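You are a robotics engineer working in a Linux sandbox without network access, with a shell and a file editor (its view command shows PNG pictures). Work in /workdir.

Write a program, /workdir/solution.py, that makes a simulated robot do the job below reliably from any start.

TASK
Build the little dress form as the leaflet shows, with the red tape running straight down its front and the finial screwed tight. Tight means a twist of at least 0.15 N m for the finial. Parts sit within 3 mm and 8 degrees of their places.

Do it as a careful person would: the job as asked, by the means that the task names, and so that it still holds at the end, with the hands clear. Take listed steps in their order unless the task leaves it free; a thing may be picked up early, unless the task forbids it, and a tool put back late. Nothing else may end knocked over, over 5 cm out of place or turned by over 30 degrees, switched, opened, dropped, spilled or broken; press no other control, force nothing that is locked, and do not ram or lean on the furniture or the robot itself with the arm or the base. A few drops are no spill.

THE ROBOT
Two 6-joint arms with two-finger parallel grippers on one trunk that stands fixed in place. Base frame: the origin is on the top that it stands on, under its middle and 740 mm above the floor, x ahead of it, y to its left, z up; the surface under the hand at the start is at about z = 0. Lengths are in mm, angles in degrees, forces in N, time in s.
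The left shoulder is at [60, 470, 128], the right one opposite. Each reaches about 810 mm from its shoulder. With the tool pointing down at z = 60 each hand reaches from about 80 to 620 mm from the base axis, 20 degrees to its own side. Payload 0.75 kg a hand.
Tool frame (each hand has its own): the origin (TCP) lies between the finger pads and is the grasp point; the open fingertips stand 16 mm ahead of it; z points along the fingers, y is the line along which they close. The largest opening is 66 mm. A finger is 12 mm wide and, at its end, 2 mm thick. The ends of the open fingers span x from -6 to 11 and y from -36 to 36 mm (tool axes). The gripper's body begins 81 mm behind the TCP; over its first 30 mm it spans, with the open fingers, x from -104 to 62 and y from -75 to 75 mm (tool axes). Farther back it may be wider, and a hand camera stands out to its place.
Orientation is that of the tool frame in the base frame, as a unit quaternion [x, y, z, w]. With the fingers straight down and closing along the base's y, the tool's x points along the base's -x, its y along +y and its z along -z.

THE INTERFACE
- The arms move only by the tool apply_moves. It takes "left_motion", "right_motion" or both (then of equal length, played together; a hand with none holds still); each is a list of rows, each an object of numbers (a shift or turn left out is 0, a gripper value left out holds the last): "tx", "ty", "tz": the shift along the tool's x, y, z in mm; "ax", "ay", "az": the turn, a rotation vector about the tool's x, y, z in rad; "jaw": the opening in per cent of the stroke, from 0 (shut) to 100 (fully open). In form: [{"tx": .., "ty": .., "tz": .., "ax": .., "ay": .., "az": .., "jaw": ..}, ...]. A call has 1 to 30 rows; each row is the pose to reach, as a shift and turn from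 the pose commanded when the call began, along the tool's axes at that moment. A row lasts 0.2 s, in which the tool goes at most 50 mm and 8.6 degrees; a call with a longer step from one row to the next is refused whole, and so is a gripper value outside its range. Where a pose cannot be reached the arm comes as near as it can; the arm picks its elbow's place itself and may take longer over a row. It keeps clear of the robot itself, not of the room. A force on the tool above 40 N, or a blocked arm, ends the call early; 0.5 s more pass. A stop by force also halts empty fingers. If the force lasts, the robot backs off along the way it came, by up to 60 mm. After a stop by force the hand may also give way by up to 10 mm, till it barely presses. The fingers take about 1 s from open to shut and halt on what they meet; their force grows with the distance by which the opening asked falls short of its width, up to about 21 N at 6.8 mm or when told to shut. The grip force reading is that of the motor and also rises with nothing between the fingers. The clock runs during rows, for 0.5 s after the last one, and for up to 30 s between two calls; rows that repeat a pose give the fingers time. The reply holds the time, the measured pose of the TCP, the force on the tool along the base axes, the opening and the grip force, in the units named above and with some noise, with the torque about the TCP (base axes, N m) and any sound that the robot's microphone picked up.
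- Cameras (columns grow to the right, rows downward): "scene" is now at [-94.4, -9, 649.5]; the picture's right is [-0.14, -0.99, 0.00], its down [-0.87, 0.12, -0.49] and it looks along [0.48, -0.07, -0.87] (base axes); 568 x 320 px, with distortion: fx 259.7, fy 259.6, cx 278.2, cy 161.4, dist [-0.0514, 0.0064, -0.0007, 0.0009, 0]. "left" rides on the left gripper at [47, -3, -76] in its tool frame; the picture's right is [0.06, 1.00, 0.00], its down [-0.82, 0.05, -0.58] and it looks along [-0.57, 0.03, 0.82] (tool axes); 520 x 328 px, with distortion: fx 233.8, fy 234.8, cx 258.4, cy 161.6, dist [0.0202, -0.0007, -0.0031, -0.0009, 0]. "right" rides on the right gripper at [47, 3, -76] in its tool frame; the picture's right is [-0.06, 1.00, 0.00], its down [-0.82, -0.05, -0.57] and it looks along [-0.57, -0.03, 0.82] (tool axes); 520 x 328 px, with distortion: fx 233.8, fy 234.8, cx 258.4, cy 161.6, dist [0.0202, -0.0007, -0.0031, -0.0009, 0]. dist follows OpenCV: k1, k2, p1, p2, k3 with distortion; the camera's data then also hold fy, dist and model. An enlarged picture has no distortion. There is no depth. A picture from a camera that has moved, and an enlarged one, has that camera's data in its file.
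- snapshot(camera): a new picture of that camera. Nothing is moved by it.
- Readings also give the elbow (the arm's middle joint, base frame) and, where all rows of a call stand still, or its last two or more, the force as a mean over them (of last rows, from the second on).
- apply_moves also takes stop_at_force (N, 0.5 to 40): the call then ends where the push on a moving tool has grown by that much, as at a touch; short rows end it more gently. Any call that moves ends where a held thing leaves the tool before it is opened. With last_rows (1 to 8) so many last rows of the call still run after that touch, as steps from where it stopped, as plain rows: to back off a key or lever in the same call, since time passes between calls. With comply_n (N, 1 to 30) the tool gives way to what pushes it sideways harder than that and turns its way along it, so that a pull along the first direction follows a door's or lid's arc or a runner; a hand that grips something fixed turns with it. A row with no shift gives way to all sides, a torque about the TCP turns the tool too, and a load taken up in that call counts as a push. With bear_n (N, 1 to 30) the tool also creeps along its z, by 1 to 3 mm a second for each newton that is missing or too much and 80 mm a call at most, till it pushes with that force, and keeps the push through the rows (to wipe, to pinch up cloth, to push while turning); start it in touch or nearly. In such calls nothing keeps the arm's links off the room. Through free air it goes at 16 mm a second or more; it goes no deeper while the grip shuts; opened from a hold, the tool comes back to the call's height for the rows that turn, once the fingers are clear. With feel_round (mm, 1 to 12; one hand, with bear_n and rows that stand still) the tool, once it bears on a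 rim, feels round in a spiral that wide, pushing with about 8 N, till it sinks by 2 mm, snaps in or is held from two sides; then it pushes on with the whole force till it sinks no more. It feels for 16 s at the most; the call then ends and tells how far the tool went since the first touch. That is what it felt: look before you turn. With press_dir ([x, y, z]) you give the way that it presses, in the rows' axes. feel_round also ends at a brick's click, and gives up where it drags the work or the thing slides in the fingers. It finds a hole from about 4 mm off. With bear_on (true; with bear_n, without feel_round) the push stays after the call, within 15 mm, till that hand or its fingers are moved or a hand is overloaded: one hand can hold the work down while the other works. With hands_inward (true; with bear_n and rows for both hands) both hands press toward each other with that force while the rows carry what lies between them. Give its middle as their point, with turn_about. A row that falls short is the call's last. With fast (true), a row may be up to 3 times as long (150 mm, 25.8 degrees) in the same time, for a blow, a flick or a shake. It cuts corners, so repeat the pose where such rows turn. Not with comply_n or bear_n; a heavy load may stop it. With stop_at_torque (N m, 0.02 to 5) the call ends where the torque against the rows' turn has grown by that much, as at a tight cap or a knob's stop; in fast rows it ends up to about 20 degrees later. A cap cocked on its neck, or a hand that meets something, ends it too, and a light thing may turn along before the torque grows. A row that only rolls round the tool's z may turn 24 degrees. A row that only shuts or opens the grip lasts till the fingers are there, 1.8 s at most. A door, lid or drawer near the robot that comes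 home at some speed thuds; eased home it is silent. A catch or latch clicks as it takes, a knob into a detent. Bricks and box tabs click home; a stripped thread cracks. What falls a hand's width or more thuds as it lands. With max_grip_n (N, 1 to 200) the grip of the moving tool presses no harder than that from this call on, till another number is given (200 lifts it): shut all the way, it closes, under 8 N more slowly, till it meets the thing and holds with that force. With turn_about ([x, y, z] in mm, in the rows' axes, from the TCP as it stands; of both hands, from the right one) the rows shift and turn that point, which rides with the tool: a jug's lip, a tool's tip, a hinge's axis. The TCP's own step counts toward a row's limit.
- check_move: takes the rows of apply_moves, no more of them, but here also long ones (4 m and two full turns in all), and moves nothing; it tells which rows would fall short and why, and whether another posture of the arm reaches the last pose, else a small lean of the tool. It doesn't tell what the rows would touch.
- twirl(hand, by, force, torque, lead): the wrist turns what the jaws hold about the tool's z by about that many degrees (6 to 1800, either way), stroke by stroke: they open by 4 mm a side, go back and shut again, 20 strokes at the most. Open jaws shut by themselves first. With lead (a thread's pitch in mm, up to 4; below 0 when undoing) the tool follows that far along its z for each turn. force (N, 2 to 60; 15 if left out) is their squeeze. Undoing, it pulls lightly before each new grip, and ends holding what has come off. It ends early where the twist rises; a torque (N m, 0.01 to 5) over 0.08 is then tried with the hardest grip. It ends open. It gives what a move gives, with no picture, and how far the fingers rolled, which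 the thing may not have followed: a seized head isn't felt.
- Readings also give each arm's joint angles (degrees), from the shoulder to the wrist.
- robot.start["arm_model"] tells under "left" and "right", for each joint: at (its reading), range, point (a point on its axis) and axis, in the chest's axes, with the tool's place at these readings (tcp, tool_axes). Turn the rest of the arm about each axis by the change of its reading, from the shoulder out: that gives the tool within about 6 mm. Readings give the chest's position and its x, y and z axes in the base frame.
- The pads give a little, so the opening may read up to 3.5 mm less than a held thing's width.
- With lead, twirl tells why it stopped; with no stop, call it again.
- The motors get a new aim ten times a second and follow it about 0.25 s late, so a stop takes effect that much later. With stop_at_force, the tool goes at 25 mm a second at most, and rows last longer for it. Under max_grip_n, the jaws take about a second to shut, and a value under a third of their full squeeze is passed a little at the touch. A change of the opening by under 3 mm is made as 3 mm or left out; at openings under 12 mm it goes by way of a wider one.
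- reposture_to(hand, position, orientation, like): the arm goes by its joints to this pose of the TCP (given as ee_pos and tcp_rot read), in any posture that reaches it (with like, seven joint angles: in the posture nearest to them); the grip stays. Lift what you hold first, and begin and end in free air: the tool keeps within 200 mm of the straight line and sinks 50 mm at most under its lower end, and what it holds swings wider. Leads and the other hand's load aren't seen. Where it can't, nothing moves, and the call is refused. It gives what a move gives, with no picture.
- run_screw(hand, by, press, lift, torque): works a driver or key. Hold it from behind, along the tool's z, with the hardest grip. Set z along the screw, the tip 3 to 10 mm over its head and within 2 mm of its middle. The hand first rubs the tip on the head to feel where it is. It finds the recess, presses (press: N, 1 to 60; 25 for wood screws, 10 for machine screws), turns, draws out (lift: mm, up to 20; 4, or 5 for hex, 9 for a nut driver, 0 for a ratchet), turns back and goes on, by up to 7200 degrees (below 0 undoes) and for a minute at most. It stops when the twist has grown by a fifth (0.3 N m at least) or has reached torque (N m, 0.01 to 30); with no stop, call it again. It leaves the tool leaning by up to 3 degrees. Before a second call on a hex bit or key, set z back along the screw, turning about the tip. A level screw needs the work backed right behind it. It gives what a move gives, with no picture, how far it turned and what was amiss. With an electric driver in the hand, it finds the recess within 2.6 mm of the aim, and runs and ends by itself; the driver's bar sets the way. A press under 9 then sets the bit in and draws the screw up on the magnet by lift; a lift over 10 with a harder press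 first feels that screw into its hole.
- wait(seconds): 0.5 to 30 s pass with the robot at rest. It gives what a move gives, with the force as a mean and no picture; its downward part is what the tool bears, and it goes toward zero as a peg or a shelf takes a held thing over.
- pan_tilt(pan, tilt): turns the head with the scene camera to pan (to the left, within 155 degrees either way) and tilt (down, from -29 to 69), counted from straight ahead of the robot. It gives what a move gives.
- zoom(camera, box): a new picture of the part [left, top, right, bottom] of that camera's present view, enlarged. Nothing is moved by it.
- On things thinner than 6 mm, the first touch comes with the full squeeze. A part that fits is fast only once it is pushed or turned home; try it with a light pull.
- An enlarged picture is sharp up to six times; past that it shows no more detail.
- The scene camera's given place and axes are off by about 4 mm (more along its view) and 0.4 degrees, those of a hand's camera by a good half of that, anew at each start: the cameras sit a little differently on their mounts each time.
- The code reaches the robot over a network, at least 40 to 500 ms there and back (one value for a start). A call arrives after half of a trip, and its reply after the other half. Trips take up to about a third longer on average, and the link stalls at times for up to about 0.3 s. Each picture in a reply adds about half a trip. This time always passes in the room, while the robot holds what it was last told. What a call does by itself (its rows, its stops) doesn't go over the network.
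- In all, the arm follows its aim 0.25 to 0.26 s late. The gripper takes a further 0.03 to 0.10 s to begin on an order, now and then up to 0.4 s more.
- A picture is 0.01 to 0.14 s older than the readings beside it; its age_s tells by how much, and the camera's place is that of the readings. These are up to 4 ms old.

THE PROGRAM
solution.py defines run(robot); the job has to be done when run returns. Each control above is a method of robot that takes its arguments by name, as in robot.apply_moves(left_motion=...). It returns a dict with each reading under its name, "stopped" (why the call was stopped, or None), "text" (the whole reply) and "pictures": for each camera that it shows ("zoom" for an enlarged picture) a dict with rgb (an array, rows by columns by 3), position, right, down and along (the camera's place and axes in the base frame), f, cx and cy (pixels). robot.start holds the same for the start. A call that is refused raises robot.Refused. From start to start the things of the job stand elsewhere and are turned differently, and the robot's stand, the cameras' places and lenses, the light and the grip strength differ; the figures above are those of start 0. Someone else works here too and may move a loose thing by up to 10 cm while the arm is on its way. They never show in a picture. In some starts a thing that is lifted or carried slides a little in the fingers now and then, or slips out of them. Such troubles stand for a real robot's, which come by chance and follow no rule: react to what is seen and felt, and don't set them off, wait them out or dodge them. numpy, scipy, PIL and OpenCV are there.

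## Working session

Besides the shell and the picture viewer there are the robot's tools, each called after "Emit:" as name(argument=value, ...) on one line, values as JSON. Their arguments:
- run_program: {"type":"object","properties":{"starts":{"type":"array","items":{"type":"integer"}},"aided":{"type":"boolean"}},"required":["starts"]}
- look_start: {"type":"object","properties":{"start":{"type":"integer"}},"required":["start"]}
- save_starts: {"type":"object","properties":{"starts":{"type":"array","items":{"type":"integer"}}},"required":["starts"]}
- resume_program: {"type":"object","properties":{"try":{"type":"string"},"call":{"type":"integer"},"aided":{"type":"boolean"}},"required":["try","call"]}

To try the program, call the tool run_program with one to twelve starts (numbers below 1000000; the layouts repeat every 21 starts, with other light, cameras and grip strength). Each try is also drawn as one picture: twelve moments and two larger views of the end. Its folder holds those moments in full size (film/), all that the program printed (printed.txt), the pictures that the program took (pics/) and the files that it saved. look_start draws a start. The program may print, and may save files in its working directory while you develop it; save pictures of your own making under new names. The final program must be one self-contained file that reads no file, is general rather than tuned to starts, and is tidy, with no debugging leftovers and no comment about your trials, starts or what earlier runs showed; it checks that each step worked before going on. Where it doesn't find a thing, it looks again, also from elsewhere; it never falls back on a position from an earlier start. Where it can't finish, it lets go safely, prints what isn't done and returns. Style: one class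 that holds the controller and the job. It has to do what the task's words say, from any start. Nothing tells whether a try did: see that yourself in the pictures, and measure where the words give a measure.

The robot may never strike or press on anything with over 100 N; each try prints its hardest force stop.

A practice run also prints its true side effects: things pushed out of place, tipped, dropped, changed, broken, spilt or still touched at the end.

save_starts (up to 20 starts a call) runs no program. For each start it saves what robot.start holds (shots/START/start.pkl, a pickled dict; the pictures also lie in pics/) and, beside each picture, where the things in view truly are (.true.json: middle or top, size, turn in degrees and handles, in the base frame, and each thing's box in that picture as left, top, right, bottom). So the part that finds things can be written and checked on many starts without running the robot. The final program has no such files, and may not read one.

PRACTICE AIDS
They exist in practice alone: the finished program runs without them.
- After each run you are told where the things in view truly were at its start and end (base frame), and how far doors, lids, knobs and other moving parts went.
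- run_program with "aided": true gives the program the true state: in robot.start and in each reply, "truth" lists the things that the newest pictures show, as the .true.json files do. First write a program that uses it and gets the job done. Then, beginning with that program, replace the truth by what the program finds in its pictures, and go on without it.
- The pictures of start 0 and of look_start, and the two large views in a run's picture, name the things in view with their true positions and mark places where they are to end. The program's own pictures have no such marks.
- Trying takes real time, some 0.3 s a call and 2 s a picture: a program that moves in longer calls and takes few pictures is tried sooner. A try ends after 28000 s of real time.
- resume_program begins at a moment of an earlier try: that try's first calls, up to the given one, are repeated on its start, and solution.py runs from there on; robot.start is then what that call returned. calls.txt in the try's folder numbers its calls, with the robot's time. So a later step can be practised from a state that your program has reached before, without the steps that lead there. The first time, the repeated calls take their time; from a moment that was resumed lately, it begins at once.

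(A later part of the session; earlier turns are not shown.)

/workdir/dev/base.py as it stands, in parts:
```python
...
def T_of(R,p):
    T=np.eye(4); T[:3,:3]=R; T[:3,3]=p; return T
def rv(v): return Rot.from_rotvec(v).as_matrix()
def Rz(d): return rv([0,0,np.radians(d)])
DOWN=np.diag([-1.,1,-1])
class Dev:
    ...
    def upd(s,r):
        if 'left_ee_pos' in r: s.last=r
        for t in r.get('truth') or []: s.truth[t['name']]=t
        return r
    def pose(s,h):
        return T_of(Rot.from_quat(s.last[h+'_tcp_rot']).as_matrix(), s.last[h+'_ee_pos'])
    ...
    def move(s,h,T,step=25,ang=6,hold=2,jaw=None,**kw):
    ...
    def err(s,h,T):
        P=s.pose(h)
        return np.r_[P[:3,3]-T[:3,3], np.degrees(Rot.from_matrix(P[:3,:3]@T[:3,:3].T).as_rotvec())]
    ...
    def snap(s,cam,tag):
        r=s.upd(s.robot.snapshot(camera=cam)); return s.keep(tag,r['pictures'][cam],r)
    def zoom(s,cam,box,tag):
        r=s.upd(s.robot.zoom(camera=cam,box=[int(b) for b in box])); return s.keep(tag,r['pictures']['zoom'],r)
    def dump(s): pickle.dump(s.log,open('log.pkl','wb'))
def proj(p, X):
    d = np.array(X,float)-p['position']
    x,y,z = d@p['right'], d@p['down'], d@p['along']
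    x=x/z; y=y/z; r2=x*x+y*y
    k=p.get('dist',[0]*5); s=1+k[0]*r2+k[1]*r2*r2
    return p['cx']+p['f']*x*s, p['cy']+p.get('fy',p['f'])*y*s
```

View /workdir/pics/t.png

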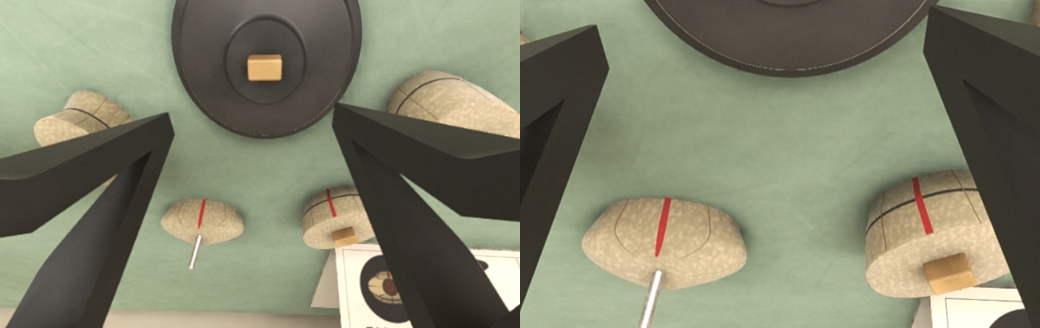

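```bash
cd /workdir/dev; cat >> base.py <<'EOF'
class Kin:
    def __init__(s,m,chest,axes):
        A=np.array(axes,float).T
        idx=[0,1,3,4,5,6]
        s.q0=np.array(m['at'])[idx]
        s.ax=np.array([A@np.array(m['axis'][i]) for i in idx]); s.ax/=np.linalg.norm(s.ax,axis=1)[:,None]
        s.pt=np.array([A@np.array(m['point'][i])+chest for i in idx])
        s.rng=np.array(m['range'])[idx]
        R=A@np.array(m['tool_axes']).T
        s.T0=T_of(Rot.from_matrix(R).as_matrix(),A@np.array(m['tcp'])+chest)
    def fk(s,q,full=False):
        T=np.eye(4); ax=[];pt=[]
        for a,p,d in zip(s.ax,s.pt,np.radians(q-s.q0)):
            ax.append(T[:3,:3]@a); pt.append(T[:3,:3]@p+T[:3,3])
            R=rv(a*d); T=T@T_of(R,p-R@p)
        T=T@s.T0
        return (T,np.array(ax),np.array(pt)) if full else T
    def ik(s,T,q):
        q=np.array(q,float)
        for i in range(40):
            P,ax,pt=s.fk(q,True)
            e=np.r_[T[:3,3]-P[:3,3],200*Rot.from_matrix(T[:3,:3]@P[:3,:3].T).as_rotvec()]
            if np.abs(e).max()<0.01: return q
            J=np.vstack([np.cross(ax,P[:3,3]-pt).T,200*ax.T])
            d=np.degrees(np.linalg.solve(J.T@J+np.eye(6),J.T@e)); d*=min(1,20/np.abs(d).max())
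            q+=d
        return None
def park(d):
    for h,sg in (('left',1),('right',-1)):
        P=d.pose(h); 
        T=T_of(DOWN,P[:3,3]); T[2,3]=max(T[2,3],240); T[0,3]=min(T[0,3],300)
        d.move(h,T,step=45,hold=0)
        d.move(h,T_of(DOWN,[260,470*sg,300]),step=45,hold=1)
def look_head(d,X):
    pan=np.degrees(np.arctan2(X[1],X[0]+0)); 
    return d.upd(d.robot.pan_tilt(pan=float(pan),tilt=60))
EOF
cat > e2.py <<'EOF'
def run(robot):
    d=Dev(robot)
    park(d)
    d.upd(robot.pan_tilt(pan=0,tilt=50))
    p=d.snap('scene','scene50')
    d.upd(robot.pan_tilt(pan=0,tilt=67))
    p=d.snap('scene','scene67')
    tr=dict(d.truth)
    if 'iron foot' not in tr:
        im=cv2.GaussianBlur(p['rgb'].astype(np.float32).mean(2),(0,0),6)
        best=None
        for X in [(x,y,15) for x in (80,130,180,230) for y in (-100,-50,0,50,100)]:
            u,v=proj(p,X); sc=im[int(v),int(u)]
            if best is None or sc<best[0]: best=(sc,X)
        tr['iron foot']=dict(centre=best[1],guess=True); d.truth['iron foot']=tr['iron foot']
    for n,t in tr.items():
        if n=='leaflet': continue
        u,v=proj(p,t['centre'])
        w=47 if n!='iron foot' else 60
        box=np.array([u-w,v-w*.56,u+w,v+w*.56])
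        box+=np.array([1,0,1,0])*(max(0,-box[0])-max(0,box[2]-568))+np.array([0,1,0,1])*(max(0,-box[1])-max(0,box[3]-320))
        d.zoom('scene',box,n)
    d.dump()
EOF
cat base.py e2.py > ../solution.py
```

```text
(no output)
```

Emit:
run_program(starts=[0,2,3,6,8,9,11,13,16,17,18,19], aided=true)

```text
start 0: the program ran to its end; ended at 11 s after 18 calls; force stops 0; side effects: none; picture: runs/006_start0/film.png
truly, at the start (base frame, mm): turned column middle [98.0, 118.0, 32.0], turned 6.0 degrees; hem plate middle [25.0, -260.0, 14.0], turned 99.0 degrees; hip section middle [240.0, 124.0, 30.0], turned 7.0 degrees; waist section middle [247.0, -175.0, 26.0], turned 16.0 degrees; bust section middle [216.0, 306.0, 25.0], turned -85.0 degrees; shoulder section middle [116.0, -304.0, 33.0], turned -76.0 degrees; neck piece middle [21.0, -84.0, 9.0], turned -30.0 degrees; neck cap middle [41.0, 171.0, 5.0], turned 60.0 degrees; finial middle [103.0, 314.0, 15.0], turned 65.0 degrees; iron foot middle [180.0, 0.0, 17.0], turned -90.0 degrees; leaflet middle [483.0, 284.0, 133.0], turned -93.0 degrees
truly, at the end (base frame, mm): turned column middle [98.0, 118.0, 32.0], turned 6.0 degrees; hem plate middle [25.0, -260.0, 14.0], turned 99.0 degrees; hip section middle [240.0, 124.0, 30.0], turned 7.0 degrees; waist section middle [247.0, -175.0, 26.0], turned 16.0 degrees; bust section middle [216.0, 306.0, 25.0], turned -85.0 degrees; shoulder section middle [116.0, -304.0, 33.0], turned -76.0 degrees; neck piece middle [21.0, -84.0, 9.0], turned -30.0 degrees; neck cap middle [41.0, 171.0, 5.0], turned 60.0 degrees; finial middle [103.0, 314.0, 15.0], turned 65.0 degrees; leaflet middle [483.0, 284.0, 133.0], turned -93.0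 degrees

start 2: the program ran to its end; ended at 12 s after 18 calls; force stops 0; side effects: none; picture: runs/006_start2/film.png
truly, at the start (base frame, mm): turned column middle [131.0, 84.0, 32.0], turned -172.0 degrees; hem plate middle [193.0, -191.0, 14.0], turned 122.0 degrees; hip section middle [168.0, 299.0, 30.0], turned 58.0 degrees; waist section middle [362.0, -61.0, 26.0], turned 127.0 degrees; bust section middle [10.0, 237.0, 25.0], turned 158.0 degrees; shoulder section middle [16.0, -328.0, 33.0], turned 36.0 degrees; neck piece middle [349.0, -156.0, 9.0], turned 115.0 degrees; neck cap middle [213.0, 61.0, 5.0], turned 27.0 degrees; finial middle [283.0, 254.0, 15.0], turned 39.0 degrees; leaflet middle [473.0, 241.0, 133.0], turned -91.0 degrees
truly, at the end (base frame, mm): turned column middle [131.0, 84.0, 32.0], turned -172.0 degrees; hem plate middle [193.0, -191.0, 14.0], turned 122.0 degrees; hip section middle [168.0, 299.0, 30.0], turned 58.0 degrees; waist section middle [362.0, -61.0, 26.0], turned 127.0 degrees; bust section middle [10.0, 237.0, 25.0], turned 158.0 degrees; shoulder section middle [16.0, -328.0, 33.0], turned 36.0 degrees; neck piece middle [349.0, -156.0, 9.0], turned 115.0 degrees; neck cap middle [213.0, 61.0, 5.0], turned 27.0 degrees; finial middle [283.0, 254.0, 15.0], turned 39.0 degrees; leaflet middle [473.0, 241.0, 133.0], turned -91.0 degrees

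start 3: the program ran to its end; ended at 11 s after 18 calls; force stops 0; side effects: none; picture: runs/006_start3/film.png
truly, at the start (base frame, mm): turned column middle [247.0, 211.0, 32.0], turned -164.0 degrees; hem plate middle [3.0, -173.0, 14.0], turned 78.0 degrees; hip section middle [345.0, -90.0, 30.0], turned 148.0 degrees; waist section middle [138.0, -238.0, 26.0], turned 137.0 degrees; bust section middle [124.0, 134.0, 25.0], turned -21.0 degrees; shoulder section middle [351.0, -385.0, 33.0], turned 94.0 degrees; neck piece middle [73.0, -327.0, 9.0], turned -179.0 degrees; neck cap middle [341.0, 68.0, 5.0], turned 111.0 degrees; finial middle [61.0, 289.0, 15.0], turned -166.0 degrees; leaflet middle [498.0, 201.0, 133.0], turned -85.0 degrees; iron foot middle [180.0, -50.0, 17.0], turned -90.0 degrees
truly, at the end (base frame, mm): turned column middle [247.0, 211.0, 32.0], turned -164.0 degrees; hem plate middle [3.0, -173.0, 14.0], turned 78.0 degrees; hip section middle [345.0, -90.0, 30.0], turned 148.0 degrees; waist section middle [138.0, -238.0, 26.0], turned 137.0 degrees; bust section middle [124.0, 134.0, 25.0], turned -21.0 degrees; shoulder section middle [351.0, -385.0, 33.0], turned 94.0 degrees; neck piece middle [73.0, -327.0, 9.0], turned -179.0 degrees; neck cap middle [341.0, 68.0, 5.0], turned 111.0 degrees; finial middle [61.0, 289.0, 15.0], turned -166.0 degrees; leaflet middle [498.0, 201.0, 133.0], turned -85.0 degrees

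start 6: the program ran to its end; ended at 9 s after 18 calls; force stops 0; side effects: none; picture: runs/006_start6/film.png
truly, at the start (base frame, mm): turned column middle [216.0, 154.0, 32.0], turned -31.0 degrees; hem plate middle [155.0, -291.0, 14.0], turned 20.0 degrees; hip section middle [16.0, 128.0, 30.0], turned -165.0 degrees; waist section middle [197.0, -104.0, 26.0], turned 168.0 degrees; bust section middle [164.0, 247.0, 25.0], turned -137.0 degrees; shoulder section middle [28.0, -135.0, 33.0], turned 139.0 degrees; neck piece middle [32.0, -281.0, 9.0], turned -79.0 degrees; neck cap middle [244.0, 473.0, 5.0], turned 110.0 degrees; finial middle [53.0, 248.0, 15.0], turned -106.0 degrees; leaflet middle [435.0, 204.0, 133.0], turned -90.0 degrees; iron foot middle [180.0, 50.0, 17.0], turned -90.0 degrees
truly, at the end (base frame, mm): turned column middle [216.0, 154.0, 32.0], turned -31.0 degrees; hem plate middle [155.0, -291.0, 14.0], turned 20.0 degrees; hip section middle [16.0, 128.0, 30.0], turned -165.0 degrees; waist section middle [197.0, -104.0, 26.0], turned 168.0 degrees; bust section middle [164.0, 247.0, 25.0], turned -137.0 degrees; shoulder section middle [28.0, -135.0, 33.0], turned 139.0 degrees; neck piece middle [32.0, -281.0, 9.0], turned -79.0 degrees; neck cap middle [244.0, 473.0, 5.0], turned 110.0 degrees; finial middle [53.0, 248.0, 15.0], turned -106.0 degrees; leaflet middle [435.0, 204.0, 133.0], turned -90.0 degrees

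start 8: the program ran to its end; ended at 15 s after 18 calls; force stops 0; side effects: none; picture: runs/006_start8/film.png
truly, at the start (base frame, mm): turned column middle [156.0, 282.0, 32.0], turned 134.0 degrees; hem plate middle [39.0, -305.0, 14.0], turned -56.0 degrees; hip section middle [333.0, 61.0, 30.0], turned 169.0 degrees; waist section middle [142.0, -201.0, 26.0], turned 124.0 degrees; bust section middle [273.0, 188.0, 25.0], turned -99.0 degrees; shoulder section middle [342.0, -396.0, 33.0], turned 112.0 degrees; neck piece middle [307.0, -145.0, 9.0], turned -41.0 degrees; neck cap middle [3.0, 249.0, 5.0], turned 60.0 degrees; finial middle [175.0, 119.0, 15.0], turned -148.0 degrees; iron foot middle [180.0, -50.0, 17.0], turned -90.0 degrees; leaflet middle [509.0, 116.0, 133.0], turned -88.0 degrees
truly, at the end (base frame, mm): turned column middle [156.0, 282.0, 32.0], turned 134.0 degrees; hem plate middle [39.0, -305.0, 14.0], turned -56.0 degrees; hip section middle [333.0, 61.0, 30.0], turned 169.0 degrees; waist section middle [142.0, -201.0, 26.0], turned 124.0 degrees; bust section middle [273.0, 188.0, 25.0], turned -99.0 degrees; shoulder section middle [342.0, -396.0, 33.0], turned 112.0 degrees; neck piece middle [307.0, -145.0, 9.0], turned -41.0 degrees; neck cap middle [3.0, 249.0, 5.0], turned 60.0 degrees; finial middle [175.0, 119.0, 15.0], turned -148.0 degrees

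start 9: the program ran to its end; ended at 13 s after 18 calls; force stops 0; side effects: none; picture: runs/006_start9/film.png
truly, at the start (base frame, mm): turned column middle [153.0, 180.0, 32.0], turned -2.0 degrees; hem plate middle [276.0, -291.0, 14.0], turned 13.0 degrees; hip section middle [289.0, 180.0, 30.0], turned -124.0 degrees; waist section middle [304.0, -158.0, 26.0], turned 139.0 degrees; bust section middle [214.0, 337.0, 25.0], turned 169.0 degrees; shoulder section middle [423.0, -202.0, 33.0], turned 179.0 degrees; neck piece middle [207.0, -75.0, 9.0], turned 125.0 degrees; neck cap middle [64.0, 130.0, 5.0], turned 91.0 degrees; finial middle [27.0, 252.0, 15.0], turned 150.0 degrees; iron foot middle [180.0, 50.0, 17.0], turned -90.0 degrees; leaflet middle [460.0, 217.0, 133.0], turned -88.0 degrees
truly, at the end (base frame, mm): turned column middle [153.0, 180.0, 32.0], turned -2.0 degrees; hem plate middle [276.0, -291.0, 14.0], turned 13.0 degrees; hip section middle [289.0, 180.0, 30.0], turned -124.0 degrees; waist section middle [304.0, -158.0, 26.0], turned 139.0 degrees; bust section middle [214.0, 337.0, 25.0], turned 169.0 degrees; shoulder section middle [423.0, -202.0, 33.0], turned 179.0 degrees; neck piece middle [207.0, -75.0, 9.0], turned 125.0 degrees; neck cap middle [64.0, 130.0, 5.0], turned 91.0 degrees; finial middle [27.0, 252.0, 15.0], turned 150.0 degrees; leaflet middle [460.0, 217.0, 133.0], turned -88.0 degrees

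start 11: the program ran to its end; ended at 11 s after 18 calls; force stops 0; side effects: none; picture: runs/006_start11/film.png
truly, at the start (base frame, mm): turned column middle [278.0, -23.0, 32.0], turned -168.0 degrees; hem plate middle [188.0, -204.0, 14.0], turned -120.0 degrees; hip section middle [19.0, 303.0, 30.0], turned 2.0 degrees; waist section middle [213.0, -89.0, 26.0], turned 175.0 degrees; bust section middle [365.0, 94.0, 25.0], turned -61.0 degrees; shoulder section middle [370.0, -90.0, 33.0], turned 28.0 degrees; neck piece middle [88.0, -235.0, 9.0], turned -133.0 degrees; neck cap middle [112.0, 354.0, 5.0], turned 48.0 degrees; finial middle [309.0, 379.0, 15.0], turned 21.0 degrees; leaflet middle [443.0, 417.0, 133.0], turned -90.0 degrees; iron foot middle [180.0, 100.0, 17.0], turned -90.0 degrees
truly, at the end (base frame, mm): turned column middle [278.0, -23.0, 32.0], turned -168.0 degrees; hem plate middle [188.0, -204.0, 14.0], turned -120.0 degrees; hip section middle [19.0, 303.0, 30.0], turned 2.0 degrees; waist section middle [213.0, -89.0, 26.0], turned 175.0 degrees; bust section middle [365.0, 94.0, 25.0], turned -61.0 degrees; shoulder section middle [370.0, -90.0, 33.0], turned 28.0 degrees; neck piece middle [88.0, -235.0, 9.0], turned -133.0 degrees; neck cap middle [112.0, 354.0, 5.0], turned 48.0 degrees; finial middle [309.0, 379.0, 15.0], turned 21.0 degrees; leaflet middle [443.0, 417.0, 133.0], turned -90.0 degrees

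start 13: the program ran to its end; ended at 8 s after 18 calls; force stops 0; side effects: none; picture: runs/006_start13/film.png
truly, at the start (base frame, mm): turned column middle [260.0, 275.0, 32.0], turned 3.0 degrees; hem plate middle [259.0, -257.0, 14.0], turned -80.0 degrees; hip section middle [63.0, 290.0, 30.0], turned 84.0 degrees; waist section middle [109.0, -318.0, 26.0], turned -100.0 degrees; bust section middle [287.0, 143.0, 25.0], turned -63.0 degrees; shoulder section middle [243.0, -427.0, 33.0], turned 95.0 degrees; neck piece middle [374.0, -54.0, 9.0], turned -148.0 degrees; neck cap middle [247.0, 390.0, 5.0], turned 32.0 degrees; finial middle [111.0, 121.0, 15.0], turned 37.0 degrees; leaflet middle [498.0, 211.0, 133.0], turned -88.0 degrees
truly, at the end (base frame, mm): turned column middle [260.0, 275.0, 32.0], turned 3.0 degrees; hem plate middle [259.0, -257.0, 14.0], turned -80.0 degrees; hip section middle [63.0, 290.0, 30.0], turned 84.0 degrees; waist section middle [109.0, -318.0, 26.0], turned -100.0 degrees; bust section middle [287.0, 143.0, 25.0], turned -63.0 degrees; shoulder section middle [243.0, -427.0, 33.0], turned 95.0 degrees; neck piece middle [374.0, -54.0, 9.0], turned -148.0 degrees; neck cap middle [247.0, 390.0, 5.0], turned 32.0 degrees; finial middle [111.0, 121.0, 15.0], turned 37.0 degrees; leaflet middle [498.0, 211.0, 133.0], turned -88.0 degrees

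start 16: the program ran to its end; ended at 10 s after 18 calls; force stops 0; side effects: none; picture: runs/006_start16/film.png
truly, at the start (base frame, mm): turned column middle [47.0, 266.0, 32.0], turned 131.0 degrees; hem plate middle [19.0, -139.0, 14.0], turned -144.0 degrees; hip section middle [238.0, 79.0, 30.0], turned -91.0 degrees; waist section middle [46.0, -243.0, 26.0], turned 94.0 degrees; bust section middle [206.0, 274.0, 25.0], turned -9.0 degrees; shoulder section middle [194.0, -130.0, 33.0], turned -145.0 degrees; neck piece middle [111.0, 5.0, 9.0], turned 148.0 degrees; neck cap middle [-73.0, 194.0, 5.0], turned -123.0 degrees; finial middle [126.0, 307.0, 15.0], turned -73.0 degrees; leaflet middle [446.0, 280.0, 133.0], turned -86.0 degrees; iron foot middle [130.0, 100.0, 17.0], turned -90.0 degrees
truly, at the end (base frame, mm): turned column middle [47.0, 266.0, 32.0], turned 131.0 degrees; hem plate middle [19.0, -139.0, 14.0], turned -144.0 degrees; hip section middle [238.0, 79.0, 30.0], turned -91.0 degrees; waist section middle [46.0, -243.0, 26.0], turned 94.0 degrees; bust section middle [206.0, 274.0, 25.0], turned -9.0 degrees; shoulder section middle [194.0, -130.0, 33.0], turned -145.0 degrees; neck piece middle [111.0, 5.0, 9.0], turned 148.0 degrees; neck cap middle [-73.0, 194.0, 5.0], turned -123.0 degrees; finial middle [126.0, 307.0, 15.0], turned -73.0 degrees; leaflet middle [446.0, 280.0, 133.0], turned -86.0 degrees

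start 17: the program ran to its end; ended at 11 s after 18 calls; force stops 0; side effects: none; picture: runs/006_start17/film.png
truly, at the start (base frame, mm): turned column middle [44.0, -96.0, 32.0], turned 90.0 degrees; hem plate middle [74.0, -297.0, 14.0], turned 150.0 degrees; hip section middle [237.0, 181.0, 30.0], turned 107.0 degrees; waist section middle [237.0, -216.0, 26.0], turned 4.0 degrees; bust section middle [303.0, -19.0, 25.0], turned -106.0 degrees; shoulder section middle [345.0, -161.0, 33.0], turned -49.0 degrees; neck piece middle [75.0, -28.0, 9.0], turned 3.0 degrees; neck cap middle [158.0, 172.0, 5.0], turned 160.0 degrees; finial middle [106.0, 267.0, 15.0], turned 139.0 degrees; iron foot middle [180.0, -50.0, 17.0], turned -90.0 degrees; leaflet middle [481.0, 145.0, 133.0], turned -83.0 degrees
truly, at the end (base frame, mm): turned column middle [44.0, -96.0, 32.0], turned 90.0 degrees; hem plate middle [74.0, -297.0, 14.0], turned 150.0 degrees; hip section middle [237.0, 181.0, 30.0], turned 107.0 degrees; waist section middle [237.0, -216.0, 26.0], turned 4.0 degrees; bust section middle [303.0, -19.0, 25.0], turned -106.0 degrees; shoulder section middle [345.0, -161.0, 33.0], turned -49.0 degrees; neck piece middle [75.0, -28.0, 9.0], turned 3.0 degrees; neck cap middle [158.0, 172.0, 5.0], turned 160.0 degrees; finial middle [106.0, 267.0, 15.0], turned 139.0 degrees; leaflet middle [481.0, 145.0, 133.0], turned -83.0 degrees

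start 18: the program ran to its end; ended at 19 s after 18 calls; force stops 0; side effects: none; picture: runs/006_start18/film.png
truly, at the start (base frame, mm): turned column middle [32.0, 162.0, 32.0], turned -170.0 degrees; hem plate middle [73.0, -240.0, 14.0], turned -74.0 degrees; hip section middle [297.0, 178.0, 30.0], turned 77.0 degrees; waist section middle [343.0, -238.0, 26.0], turned 155.0 degrees; bust section middle [126.0, 80.0, 25.0], turned 118.0 degrees; shoulder section middle [196.0, -450.0, 33.0], turned -70.0 degrees; neck piece middle [226.0, -214.0, 9.0], turned 167.0 degrees; neck cap middle [248.0, 265.0, 5.0], turned 39.0 degrees; finial middle [84.0, 184.0, 15.0], turned 79.0 degrees; leaflet middle [497.0, 163.0, 133.0], turned -86.0 degrees; iron foot middle [180.0, -50.0, 17.0], turned -90.0 degrees
truly, at the end (base frame, mm): turned column middle [32.0, 162.0, 32.0], turned -170.0 degrees; hem plate middle [73.0, -240.0, 14.0], turned -74.0 degrees; hip section middle [297.0, 178.0, 30.0], turned 77.0 degrees; waist section middle [343.0, -238.0, 26.0], turned 155.0 degrees; bust section middle [126.0, 80.0, 25.0], turned 118.0 degrees; shoulder section middle [196.0, -450.0, 33.0], turned -70.0 degrees; neck piece middle [226.0, -214.0, 9.0], turned 167.0 degrees; neck cap middle [248.0, 265.0, 5.0], turned 39.0 degrees; finial middle [84.0, 184.0, 15.0], turned 79.0 degrees; leaflet middle [497.0, 163.0, 133.0], turned -86.0 degrees

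start 19: the program ran to its end; ended at 10 s after 18 calls; force stops 0; side effects: none; picture: runs/006_start19/film.png
truly, at the start (base frame, mm): turned column middle [64.0, -281.0, 32.0], turned 46.0 degrees; hem plate middle [190.0, 237.0, 14.0], turned -26.0 degrees; hip section middle [37.0, -160.0, 30.0], turned 82.0 degrees; waist section middle [-152.0, 216.0, 26.0], turned 168.0 degrees; bust section middle [115.0, -88.0, 25.0], turned 95.0 degrees; shoulder section middle [204.0, 418.0, 33.0], turned 157.0 degrees; neck piece middle [232.0, 321.0, 9.0], turned -111.0 degrees; neck cap middle [310.0, -76.0, 5.0], turned 65.0 degrees; finial middle [184.0, -369.0, 15.0], turned 75.0 degrees
truly, at the end (base frame, mm): turned column middle [64.0, -281.0, 32.0], turned 46.0 degrees; hem plate middle [190.0, 237.0, 14.0], turned -26.0 degrees; hip section middle [37.0, -160.0, 30.0], turned 82.0 degrees; waist section middle [-152.0, 216.0, 26.0], turned 168.0 degrees; bust section middle [115.0, -88.0, 25.0], turned 95.0 degrees; shoulder section middle [204.0, 418.0, 33.0], turned 157.0 degrees; neck piece middle [232.0, 321.0, 9.0], turned -111.0 degrees; neck cap middle [310.0, -76.0, 5.0], turned 65.0 degrees; finial middle [184.0, -369.0, 15.0], turned 75.0 degrees
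```

```bash
cd /workdir; cat > dev/mont.py <<'EOF'
import cv2,numpy as np,sys,glob
def mont(ims,cols,out,scale=1):
    h=max(i.shape[0] for i in ims); w=max(i.shape[1] for i in ims)
    ims=[np.pad(i,((0,h-i.shape[0]),(0,w-i.shape[1]),(0,0))) for i in ims]
    while len(ims)%cols: ims.append(np.zeros_like(ims[0]))
    m=np.vstack([np.hstack(ims[i:i+cols]) for i in range(0,len(ims),cols)])
    if scale!=1: m=cv2.resize(m,None,fx=scale,fy=scale,interpolation=cv2.INTER_AREA if scale<1 else cv2.INTER_CUBIC)
    cv2.imwrite(out,m)
if __name__=='__main__':
    mont([cv2.imread(f) for f in sys.argv[3:]],int(sys.argv[1]),'/workdir/pics/t.png',float(sys.argv[2]))
EOF
python3 -c "
import sys; sys.path.insert(0,'dev')
from mont import *
ims=[]
for n in ['shoulder','waist','finial']:
  for s in [0,2,3,9,17,18]:
    f=glob.glob(f'runs/006_start{s}/0*{n}*.png')[0]
    ims.append(cv2.imread(f)[20:300,134:434])
mont(ims,6,'pics/t.png')
"; python3 dev/mont.py 3 1 runs/006_start{19,17,11}/00[01]*.png; cp pics/t.png pics/t2.png; python3 -c "
import sys; sys.path.insert(0,'dev')
from mont import *
ims=[]
for n in ['shoulder','waist','finial']:
  for s in [0,2,3,9,17,18]:
    f=glob.glob(f'runs/006_start{s}/0*{n}*.png')[0]
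    ims.append(cv2.imread(f)[20:300,134:434])
mont(ims,6,'pics/t.png')
"
```

```text
(no output)
```

View /workdir/pics/t.png

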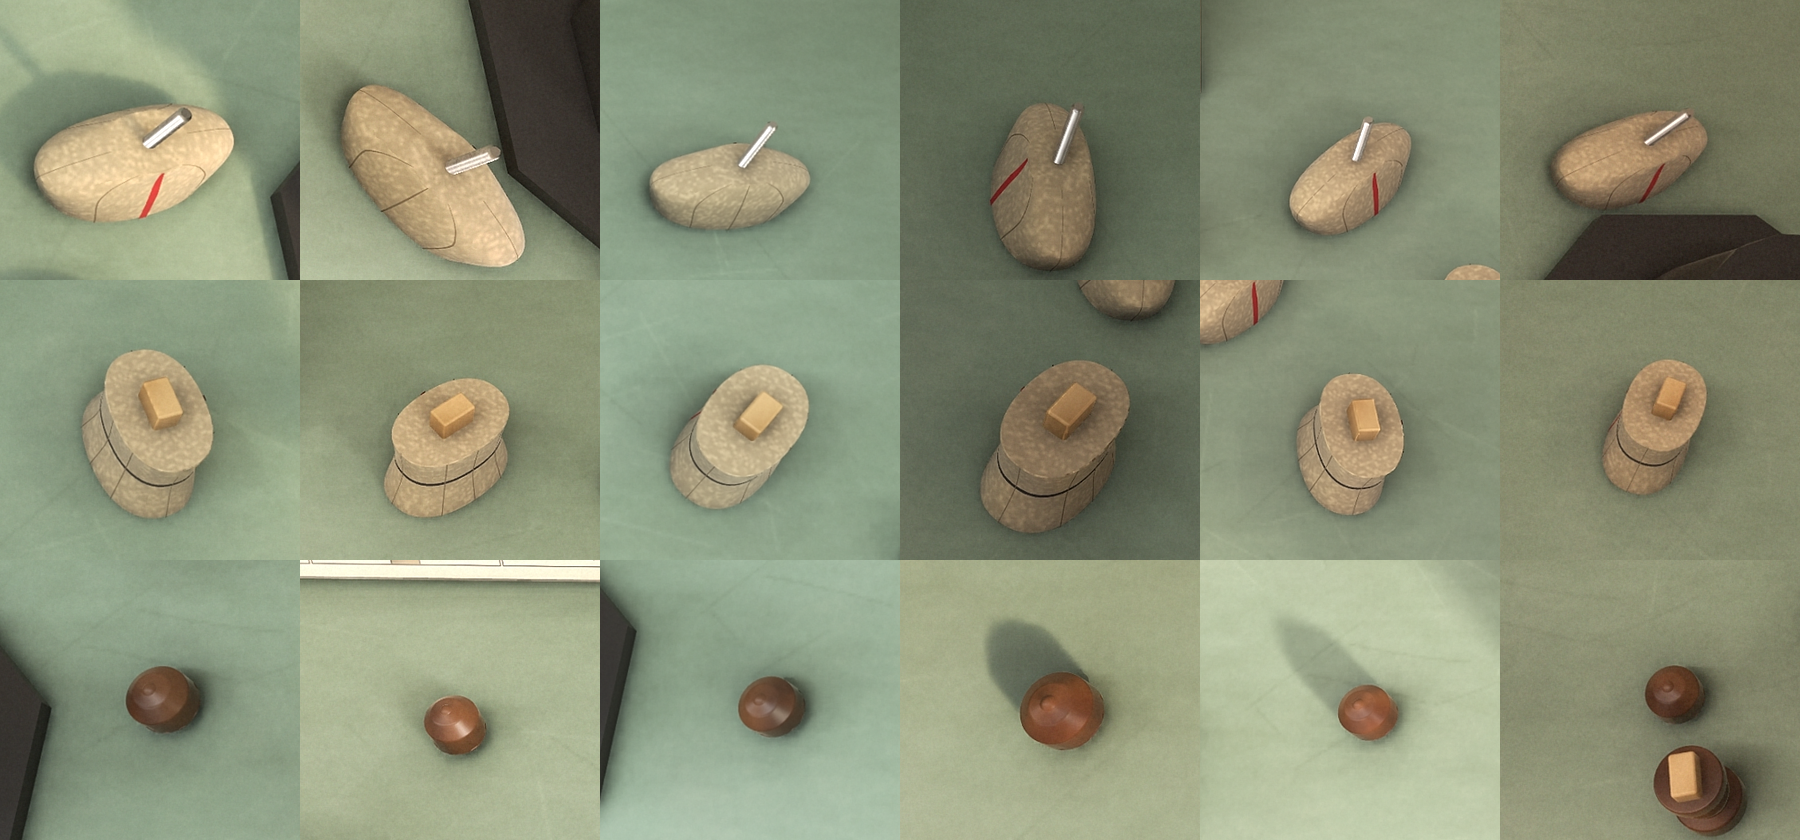

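View /workdir/pics/t2.png

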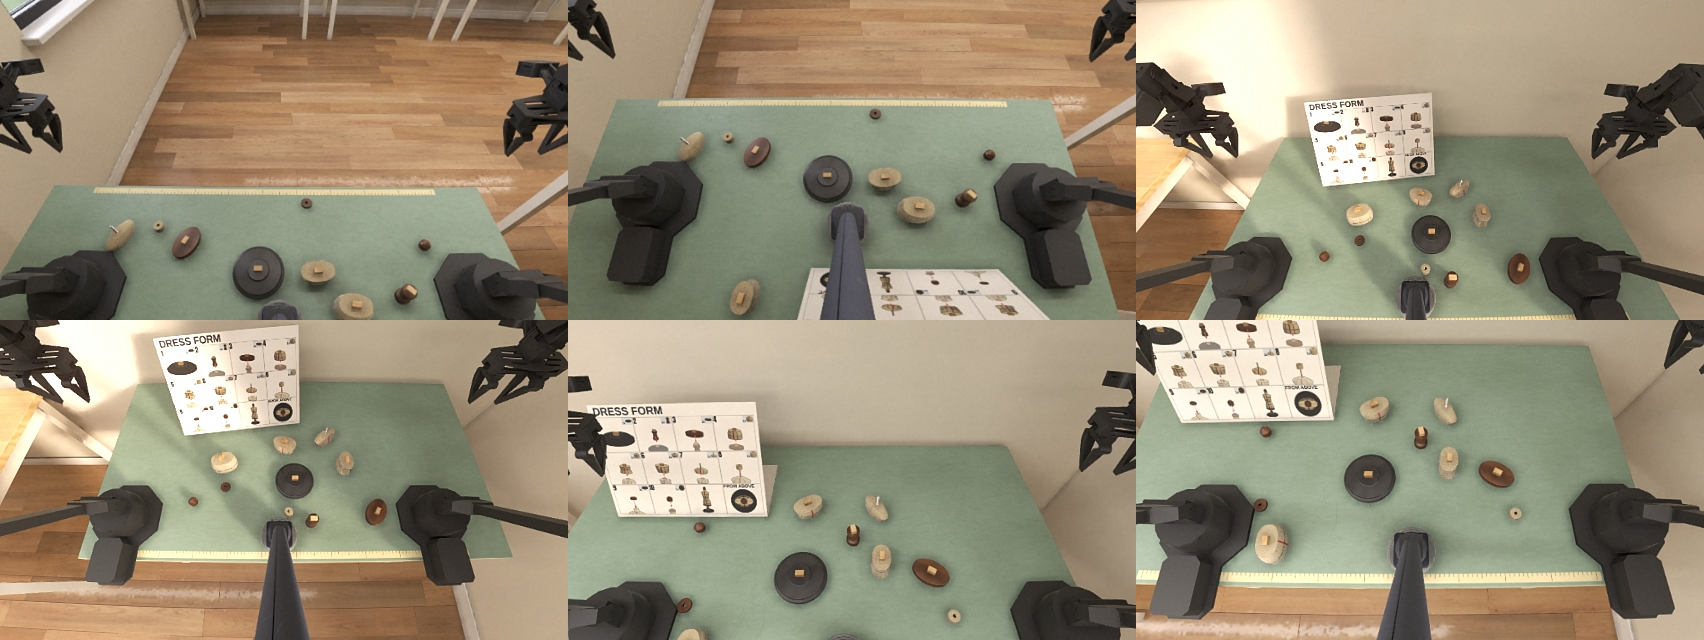

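```bash
cd /workdir/dev; cat >> base.py <<'EOF'
def cam_in_tool(d,h):
    p=d.robot.start['pictures'][h]; s=d.robot.start
    T=T_of(Rot.from_quat(s[h+'_tcp_rot']).as_matrix(), s[h+'_ee_pos'])
    return np.linalg.inv(T)@T_of(np.c_[p['right'],p['down'],p['along']],p['position'])
def tool_R(az,tilt):
    return Rz(az)@rv([0,-np.radians(tilt),0])@DOWN
def joints(d,h): return np.array(d.last[h+'_joint angles'])[[0,1,3,4,5,6]]
def jmove(d,h,K,q1,hold=2,step=40,ang=7):
    q0=K.ik(d.cmd[h],joints(d,h))
    n=1
    while True:
        Ts=[K.fk(q0+(q1-q0)*i/n) for i in range(n+1)]
        if all(np.linalg.norm(a[:3,3]-b[:3,3])<step and np.degrees(Rot.from_matrix(a[:3,:3].T@b[:3,:3]).magnitude())<ang for a,b in zip(Ts,Ts[1:])): break
        n+=1
    Ts=Ts[1:]+[Ts[-1]]*hold
    while Ts:
        ch=[]
        while Ts and len(ch)<20: ch.append(Ts.pop(0))
        rows=[]
        for T in ch:
            D=np.linalg.inv(d.cmd[h])@T
            rows.append(dict(zip(('tx','ty','tz','ax','ay','az'),map(float,np.r_[D[:3,3],Rot.from_matrix(D[:3,:3]).as_rotvec()]))))
        r=d.upd(d.robot.apply_moves(**{h+'_motion':rows})); d.cmd[h]=ch[-1]
        if r['stopped']: print('STOP',r['stopped']); d.cmd[h]=d.pose(h); return r
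    return r
EOF
cat > e3.py <<'EOF'
def run(robot):
    d=Dev(robot); s=robot.start
    K={h:Kin(s['arm_model'][h],np.array(s['chest position']),s['chest axes']) for h in ('left','right')}
    park(d)
    d.upd(robot.pan_tilt(pan=0,tilt=67)); d.snap('scene','scene67')
    tr=dict(d.truth)
    obs=[(np.array(t['centre'][:2]),max(t['size'][:2])/2,n) for n,t in tr.items() if n!='leaflet']+[(np.array([60,470]),120,'b'),(np.array([60,-470]),120,'b'),(np.array([10,0]),110,'p')]
    for h,sg in (('left',1),('right',-1)):
        C=cam_in_tool(d,h); home=K[h].ik(d.cmd[h],joints(d,h))
        for n,t in tr.items():
            if n=='leaflet': continue
            c=np.array(t['centre']); got=[]
            big=max(t['size'])>60
            for az in range(0,360,15):
                u=np.array([np.cos(np.radians(az)),np.sin(np.radians(az)),0])
                dist=190 if big else 150
                R=tool_R(az,42); cp=c-u*dist; cp[2]=72
                T=T_of(R,cp-R@C[:3,3])
                ok=True
                for k,rad in ((-70,80),(-10,80),(60,42),(100,10),(130,10)):
                    x=cp[:2]+u[:2]*k
                    if any(np.linalg.norm(x-o)<r+rad for o,r,m in obs if m!=n): ok=False
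                    L=tr['leaflet']['centre']
                    if x[0]+rad>L[0]-110 and abs(x[1]-L[1])<230+rad: ok=False
                    if x[0]<-40 or x[0]>560: ok=False
                if not ok or any(abs((az-g+180)%360-180)<44 for g in got): continue
                q=K[h].ik(T,home)
                U=T.copy(); U[2,3]+=110
                qu=K[h].ik(U,home)
                if q is None or qu is None or min(q[4],qu[4])<20 or any((z<K[h].rng[:,0]+6).any() or (z>K[h].rng[:,1]-6).any() for z in (q,qu)) or max(abs(q[3]),abs(qu[3]))>85: continue
                got.append(az)
                jmove(d,h,K[h],qu,hold=0); d.move(h,T)
                p=d.snap(h,'full '+n)
                uu,vv=proj(p,c); w=95 if big else 65
                d.zoom(h,[uu-w,vv-w*.63,uu+w,vv+w*.63],'side '+n)
                print(h,n,az,t['yaw'],d.err(h,T))
                d.move(h,U,hold=0); jmove(d,h,K[h],home,hold=0)
                if len(got)>=2: break
    d.dump()
EOF
cat base.py e3.py > ../solution.py
```

```text
(no output)
```

Emit:
run_program(starts=[0,8,14,12], aided=true)

```text
start 0: the program ran to its end; ended at 98 s after 50 calls; force stops 0; side effects: none; picture: runs/007_start0/film.png
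truly, at the start (base frame, mm): turned column middle [98.0, 118.0, 32.0], turned 6.0 degrees; hem plate middle [25.0, -260.0, 14.0], turned 99.0 degrees; hip section middle [240.0, 124.0, 30.0], turned 7.0 degrees; waist section middle [247.0, -175.0, 26.0], turned 16.0 degrees; bust section middle [216.0, 306.0, 25.0], turned -85.0 degrees; shoulder section middle [116.0, -304.0, 33.0], turned -76.0 degrees; neck piece middle [21.0, -84.0, 9.0], turned -30.0 degrees; neck cap middle [41.0, 171.0, 5.0], turned 60.0 degrees; finial middle [103.0, 314.0, 15.0], turned 65.0 degrees; iron foot middle [180.0, 0.0, 17.0], turned -90.0 degrees; leaflet middle [483.0, 284.0, 133.0], turned -93.0 degrees
truly, at the end (base frame, mm): turned column middle [98.0, 118.0, 32.0], turned 6.0 degrees; hem plate middle [25.0, -260.0, 14.0], turned 99.0 degrees; hip section middle [240.0, 124.0, 30.0], turned 7.0 degrees; waist section middle [282.0, -81.0, 26.0], turned 19.0 degrees; bust section middle [216.0, 306.0, 25.0], turned -85.0 degrees; shoulder section middle [116.0, -304.0, 33.0], turned -76.0 degrees; neck piece middle [21.0, -84.0, 9.0], turned -30.0 degrees; neck cap middle [41.0, 171.0, 5.0], turned 60.0 degrees; finial middle [103.0, 314.0, 15.0], turned 65.0 degrees; leaflet middle [483.0, 284.0, 133.0], turned -93.0 degrees
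left bust section 255 -85.0 [ 2.98  0.68  3.21  0.14 -0.6  -0.1 ]
right hip section 120 7.0 [ -0.65  -1.56 -15.26   0.13  -0.19   0.3 ]
right waist section 105 16.0 [  0.35  -1.32 -15.66   0.54  -0.2    0.22]
right waist section 150 16.0 [ -0.33  -2.35 -14.86   0.46  -0.15  -0.1 ]
right shoulder section 150 -76.0 [  1.57  -1.05 -17.26   0.68  -0.47   0.03]
right iron foot 150 -90.0 [-6.33  8.55 16.24  1.95  1.01 -1.34]

start 8: the program ran to its end; ended at 101 s after 48 calls; force stops 0; side effects: none; picture: runs/007_start8/film.png
truly, at the start (base frame, mm): turned column middle [156.0, 282.0, 32.0], turned 134.0 degrees; hem plate middle [39.0, -305.0, 14.0], turned -56.0 degrees; hip section middle [333.0, 61.0, 30.0], turned 169.0 degrees; waist section middle [142.0, -201.0, 26.0], turned 124.0 degrees; bust section middle [273.0, 188.0, 25.0], turned -99.0 degrees; shoulder section middle [342.0, -396.0, 33.0], turned 112.0 degrees; neck piece middle [307.0, -145.0, 9.0], turned -41.0 degrees; neck cap middle [3.0, 249.0, 5.0], turned 60.0 degrees; finial middle [175.0, 119.0, 15.0], turned -148.0 degrees; iron foot middle [180.0, -50.0, 17.0], turned -90.0 degrees; leaflet middle [509.0, 116.0, 133.0], turned -88.0 degrees
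truly, at the end (base frame, mm): turned column middle [156.0, 282.0, 32.0], turned 134.0 degrees; hem plate middle [39.0, -305.0, 14.0], turned -56.0 degrees; hip section middle [333.0, 61.0, 30.0], turned 169.0 degrees; waist section middle [142.0, -201.0, 26.0], turned 124.0 degrees; bust section middle [273.0, 188.0, 25.0], turned -99.0 degrees; shoulder section middle [342.0, -396.0, 33.0], turned 112.0 degrees; neck piece middle [307.0, -145.0, 9.0], turned -41.0 degrees; neck cap middle [3.0, 249.0, 5.0], turned 60.0 degrees; finial middle [175.0, 119.0, 15.0], turned -148.0 degrees
left turned column 225 134.0 [ 3.31 -0.86  3.55 -0.1  -0.7   0.  ]
left bust section 270 -99.0 [ 1.55 -1.3   4.65 -0.28 -0.45 -0.26]
right waist section 165 124.0 [ 2.1   2.07  6.39  0.79 -0.52 -0.1 ]
right shoulder section 60 112.0 [ 0.31  1.71  0.89  1.19 -0.5  -0.19]
right shoulder section 105 112.0 [-0.51  1.3   2.09  1.14 -0.29 -0.02]
right neck piece 135 -41.0 [ 1.75  0.71  6.49  0.91 -0.52 -0.11]

start 14: the program ran to its end; ended at 58 s after 32 calls; force stops 0; side effects: none; picture: runs/007_start14/film.png
truly, at the start (base frame, mm): turned column middle [31.0, 308.0, 32.0], turned -26.0 degrees; hem plate middle [255.0, -285.0, 14.0], turned 138.0 degrees; hip section middle [43.0, 167.0, 30.0], turned 37.0 degrees; waist section middle [18.0, -229.0, 26.0], turned 21.0 degrees; bust section middle [326.0, -149.0, 25.0], turned -179.0 degrees; shoulder section middle [364.0, -294.0, 33.0], turned -83.0 degrees; neck piece middle [64.0, -81.0, 9.0], turned 53.0 degrees; neck cap middle [236.0, 140.0, 5.0], turned -170.0 degrees; finial middle [181.0, 285.0, 15.0], turned 78.0 degrees; leaflet middle [469.0, 173.0, 133.0], turned -99.0 degrees
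truly, at the end (base frame, mm): turned column middle [31.0, 308.0, 32.0], turned -26.0 degrees; hem plate middle [255.0, -285.0, 14.0], turned 138.0 degrees; hip section middle [43.0, 167.0, 30.0], turned 37.0 degrees; waist section middle [18.0, -229.0, 26.0], turned 21.0 degrees; bust section middle [326.0, -149.0, 25.0], turned -179.0 degrees; shoulder section middle [364.0, -294.0, 33.0], turned -83.0 degrees; neck piece middle [64.0, -81.0, 9.0], turned 53.0 degrees; neck cap middle [236.0, 140.0, 5.0], turned -170.0 degrees; finial middle [181.0, 285.0, 15.0], turned 78.0 degrees; leaflet middle [469.0, 173.0, 133.0], turned -99.0 degrees
right hem plate 105 138.0 [ 3.31 -0.14  4.48 -0.17 -0.95  0.31]
right bust section 150 -179.0 [ 2.1  -0.35  2.38 -0.19 -0.84 -0.31]
right shoulder section 75 -83.0 [ 2.82 -0.92  5.08 -0.15 -0.89  0.11]
right shoulder section 120 -83.0 [ 3.02 -0.34  4.88 -0.27 -0.5   0.12]

start 12: the program ran to its end; ended at 162 s after 76 calls; force stops 0; side effects: none; picture: runs/007_start12/film.png
truly, at the start (base frame, mm): turned column middle [137.0, 330.0, 32.0], turned -140.0 degrees; hem plate middle [174.0, -370.0, 14.0], turned -1.0 degrees; hip section middle [134.0, 186.0, 30.0], turned -16.0 degrees; waist section middle [65.0, -285.0, 26.0], turned -147.0 degrees; bust section middle [202.0, 96.0, 25.0], turned 162.0 degrees; shoulder section middle [236.0, -223.0, 33.0], turned -134.0 degrees; neck piece middle [66.0, -128.0, 9.0], turned 13.0 degrees; neck cap middle [10.0, 113.0, 5.0], turned -137.0 degrees; finial middle [43.0, 290.0, 15.0], turned -40.0 degrees; leaflet middle [489.0, 156.0, 133.0], turned -89.0 degrees
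truly, at the end (base frame, mm): turned column middle [137.0, 330.0, 32.0], turned -140.0 degrees; hem plate middle [174.0, -370.0, 14.0], turned -1.0 degrees; hip section middle [134.0, 186.0, 30.0], turned -16.0 degrees; waist section middle [65.0, -285.0, 26.0], turned -147.0 degrees; bust section middle [202.0, 96.0, 25.0], turned 162.0 degrees; shoulder section middle [236.0, -223.0, 33.0], turned -134.0 degrees; neck piece middle [66.0, -128.0, 9.0], turned 13.0 degrees; neck cap middle [10.0, 113.0, 5.0], turned -137.0 degrees; finial middle [43.0, 290.0, 15.0], turned -40.0 degrees; leaflet middle [489.0, 156.0, 133.0], turned -89.0 degrees
left turned column 225 -140.0 [ 3.59 -0.7   1.83 -0.06 -0.89 -0.16]
left hip section 240 -16.0 [ 3.76 -0.11  1.53 -0.03 -0.92 -0.03]
left waist section 240 -147.0 [ 2.66  1.19 -3.67  0.56 -0.7  -0.01]
left bust section 255 162.0 [ 2.67 -0.13  3.03 -0.05 -0.66 -0.32]
left neck piece 210 13.0 [ 2.43 -0.66 -0.57  0.46 -0.58 -0.46]
right hem plate 120 -1.0 [ 3.9  -1.46  3.78 -0.23 -1.06 -0.01]
right hem plate 165 -1.0 [ 4.06 -0.23  4.28  0.1  -0.79  0.15]
right shoulder section 120 -134.0 [ 2.5  -0.16  3.08 -0.02 -0.94  0.31]
right shoulder section 165 -134.0 [ 3.66 -0.23  2.98 -0.02 -0.78 -0.17]
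```

```bash
cd /workdir; python3 dev/mont.py 4 0.9 runs/007_start{8,12,14}/*side*.png; ls runs/007_start{8,12,14}/*side*.png | xargs -n1 basename | tr '\n' ' '
```

```text
002_side_turned_column.png 004_side_hip_section.png 006_side_waist_section.png 008_side_bust_section.png 010_side_neck_piece.png 012_side_hem_plate.png 014_side_hem_plate.png 016_side_shoulder_section.png 018_side_shoulder_section.png 002_side_hem_plate.png 004_side_bust_section.png 006_side_shoulder_section.png 008_side_shoulder_section.png 002_side_turned_column.png 004_side_bust_section.png 006_side_waist_section.png 008_side_shoulder_section.png 010_side_shoulder_section.png 012_side_neck_piece.png 
```

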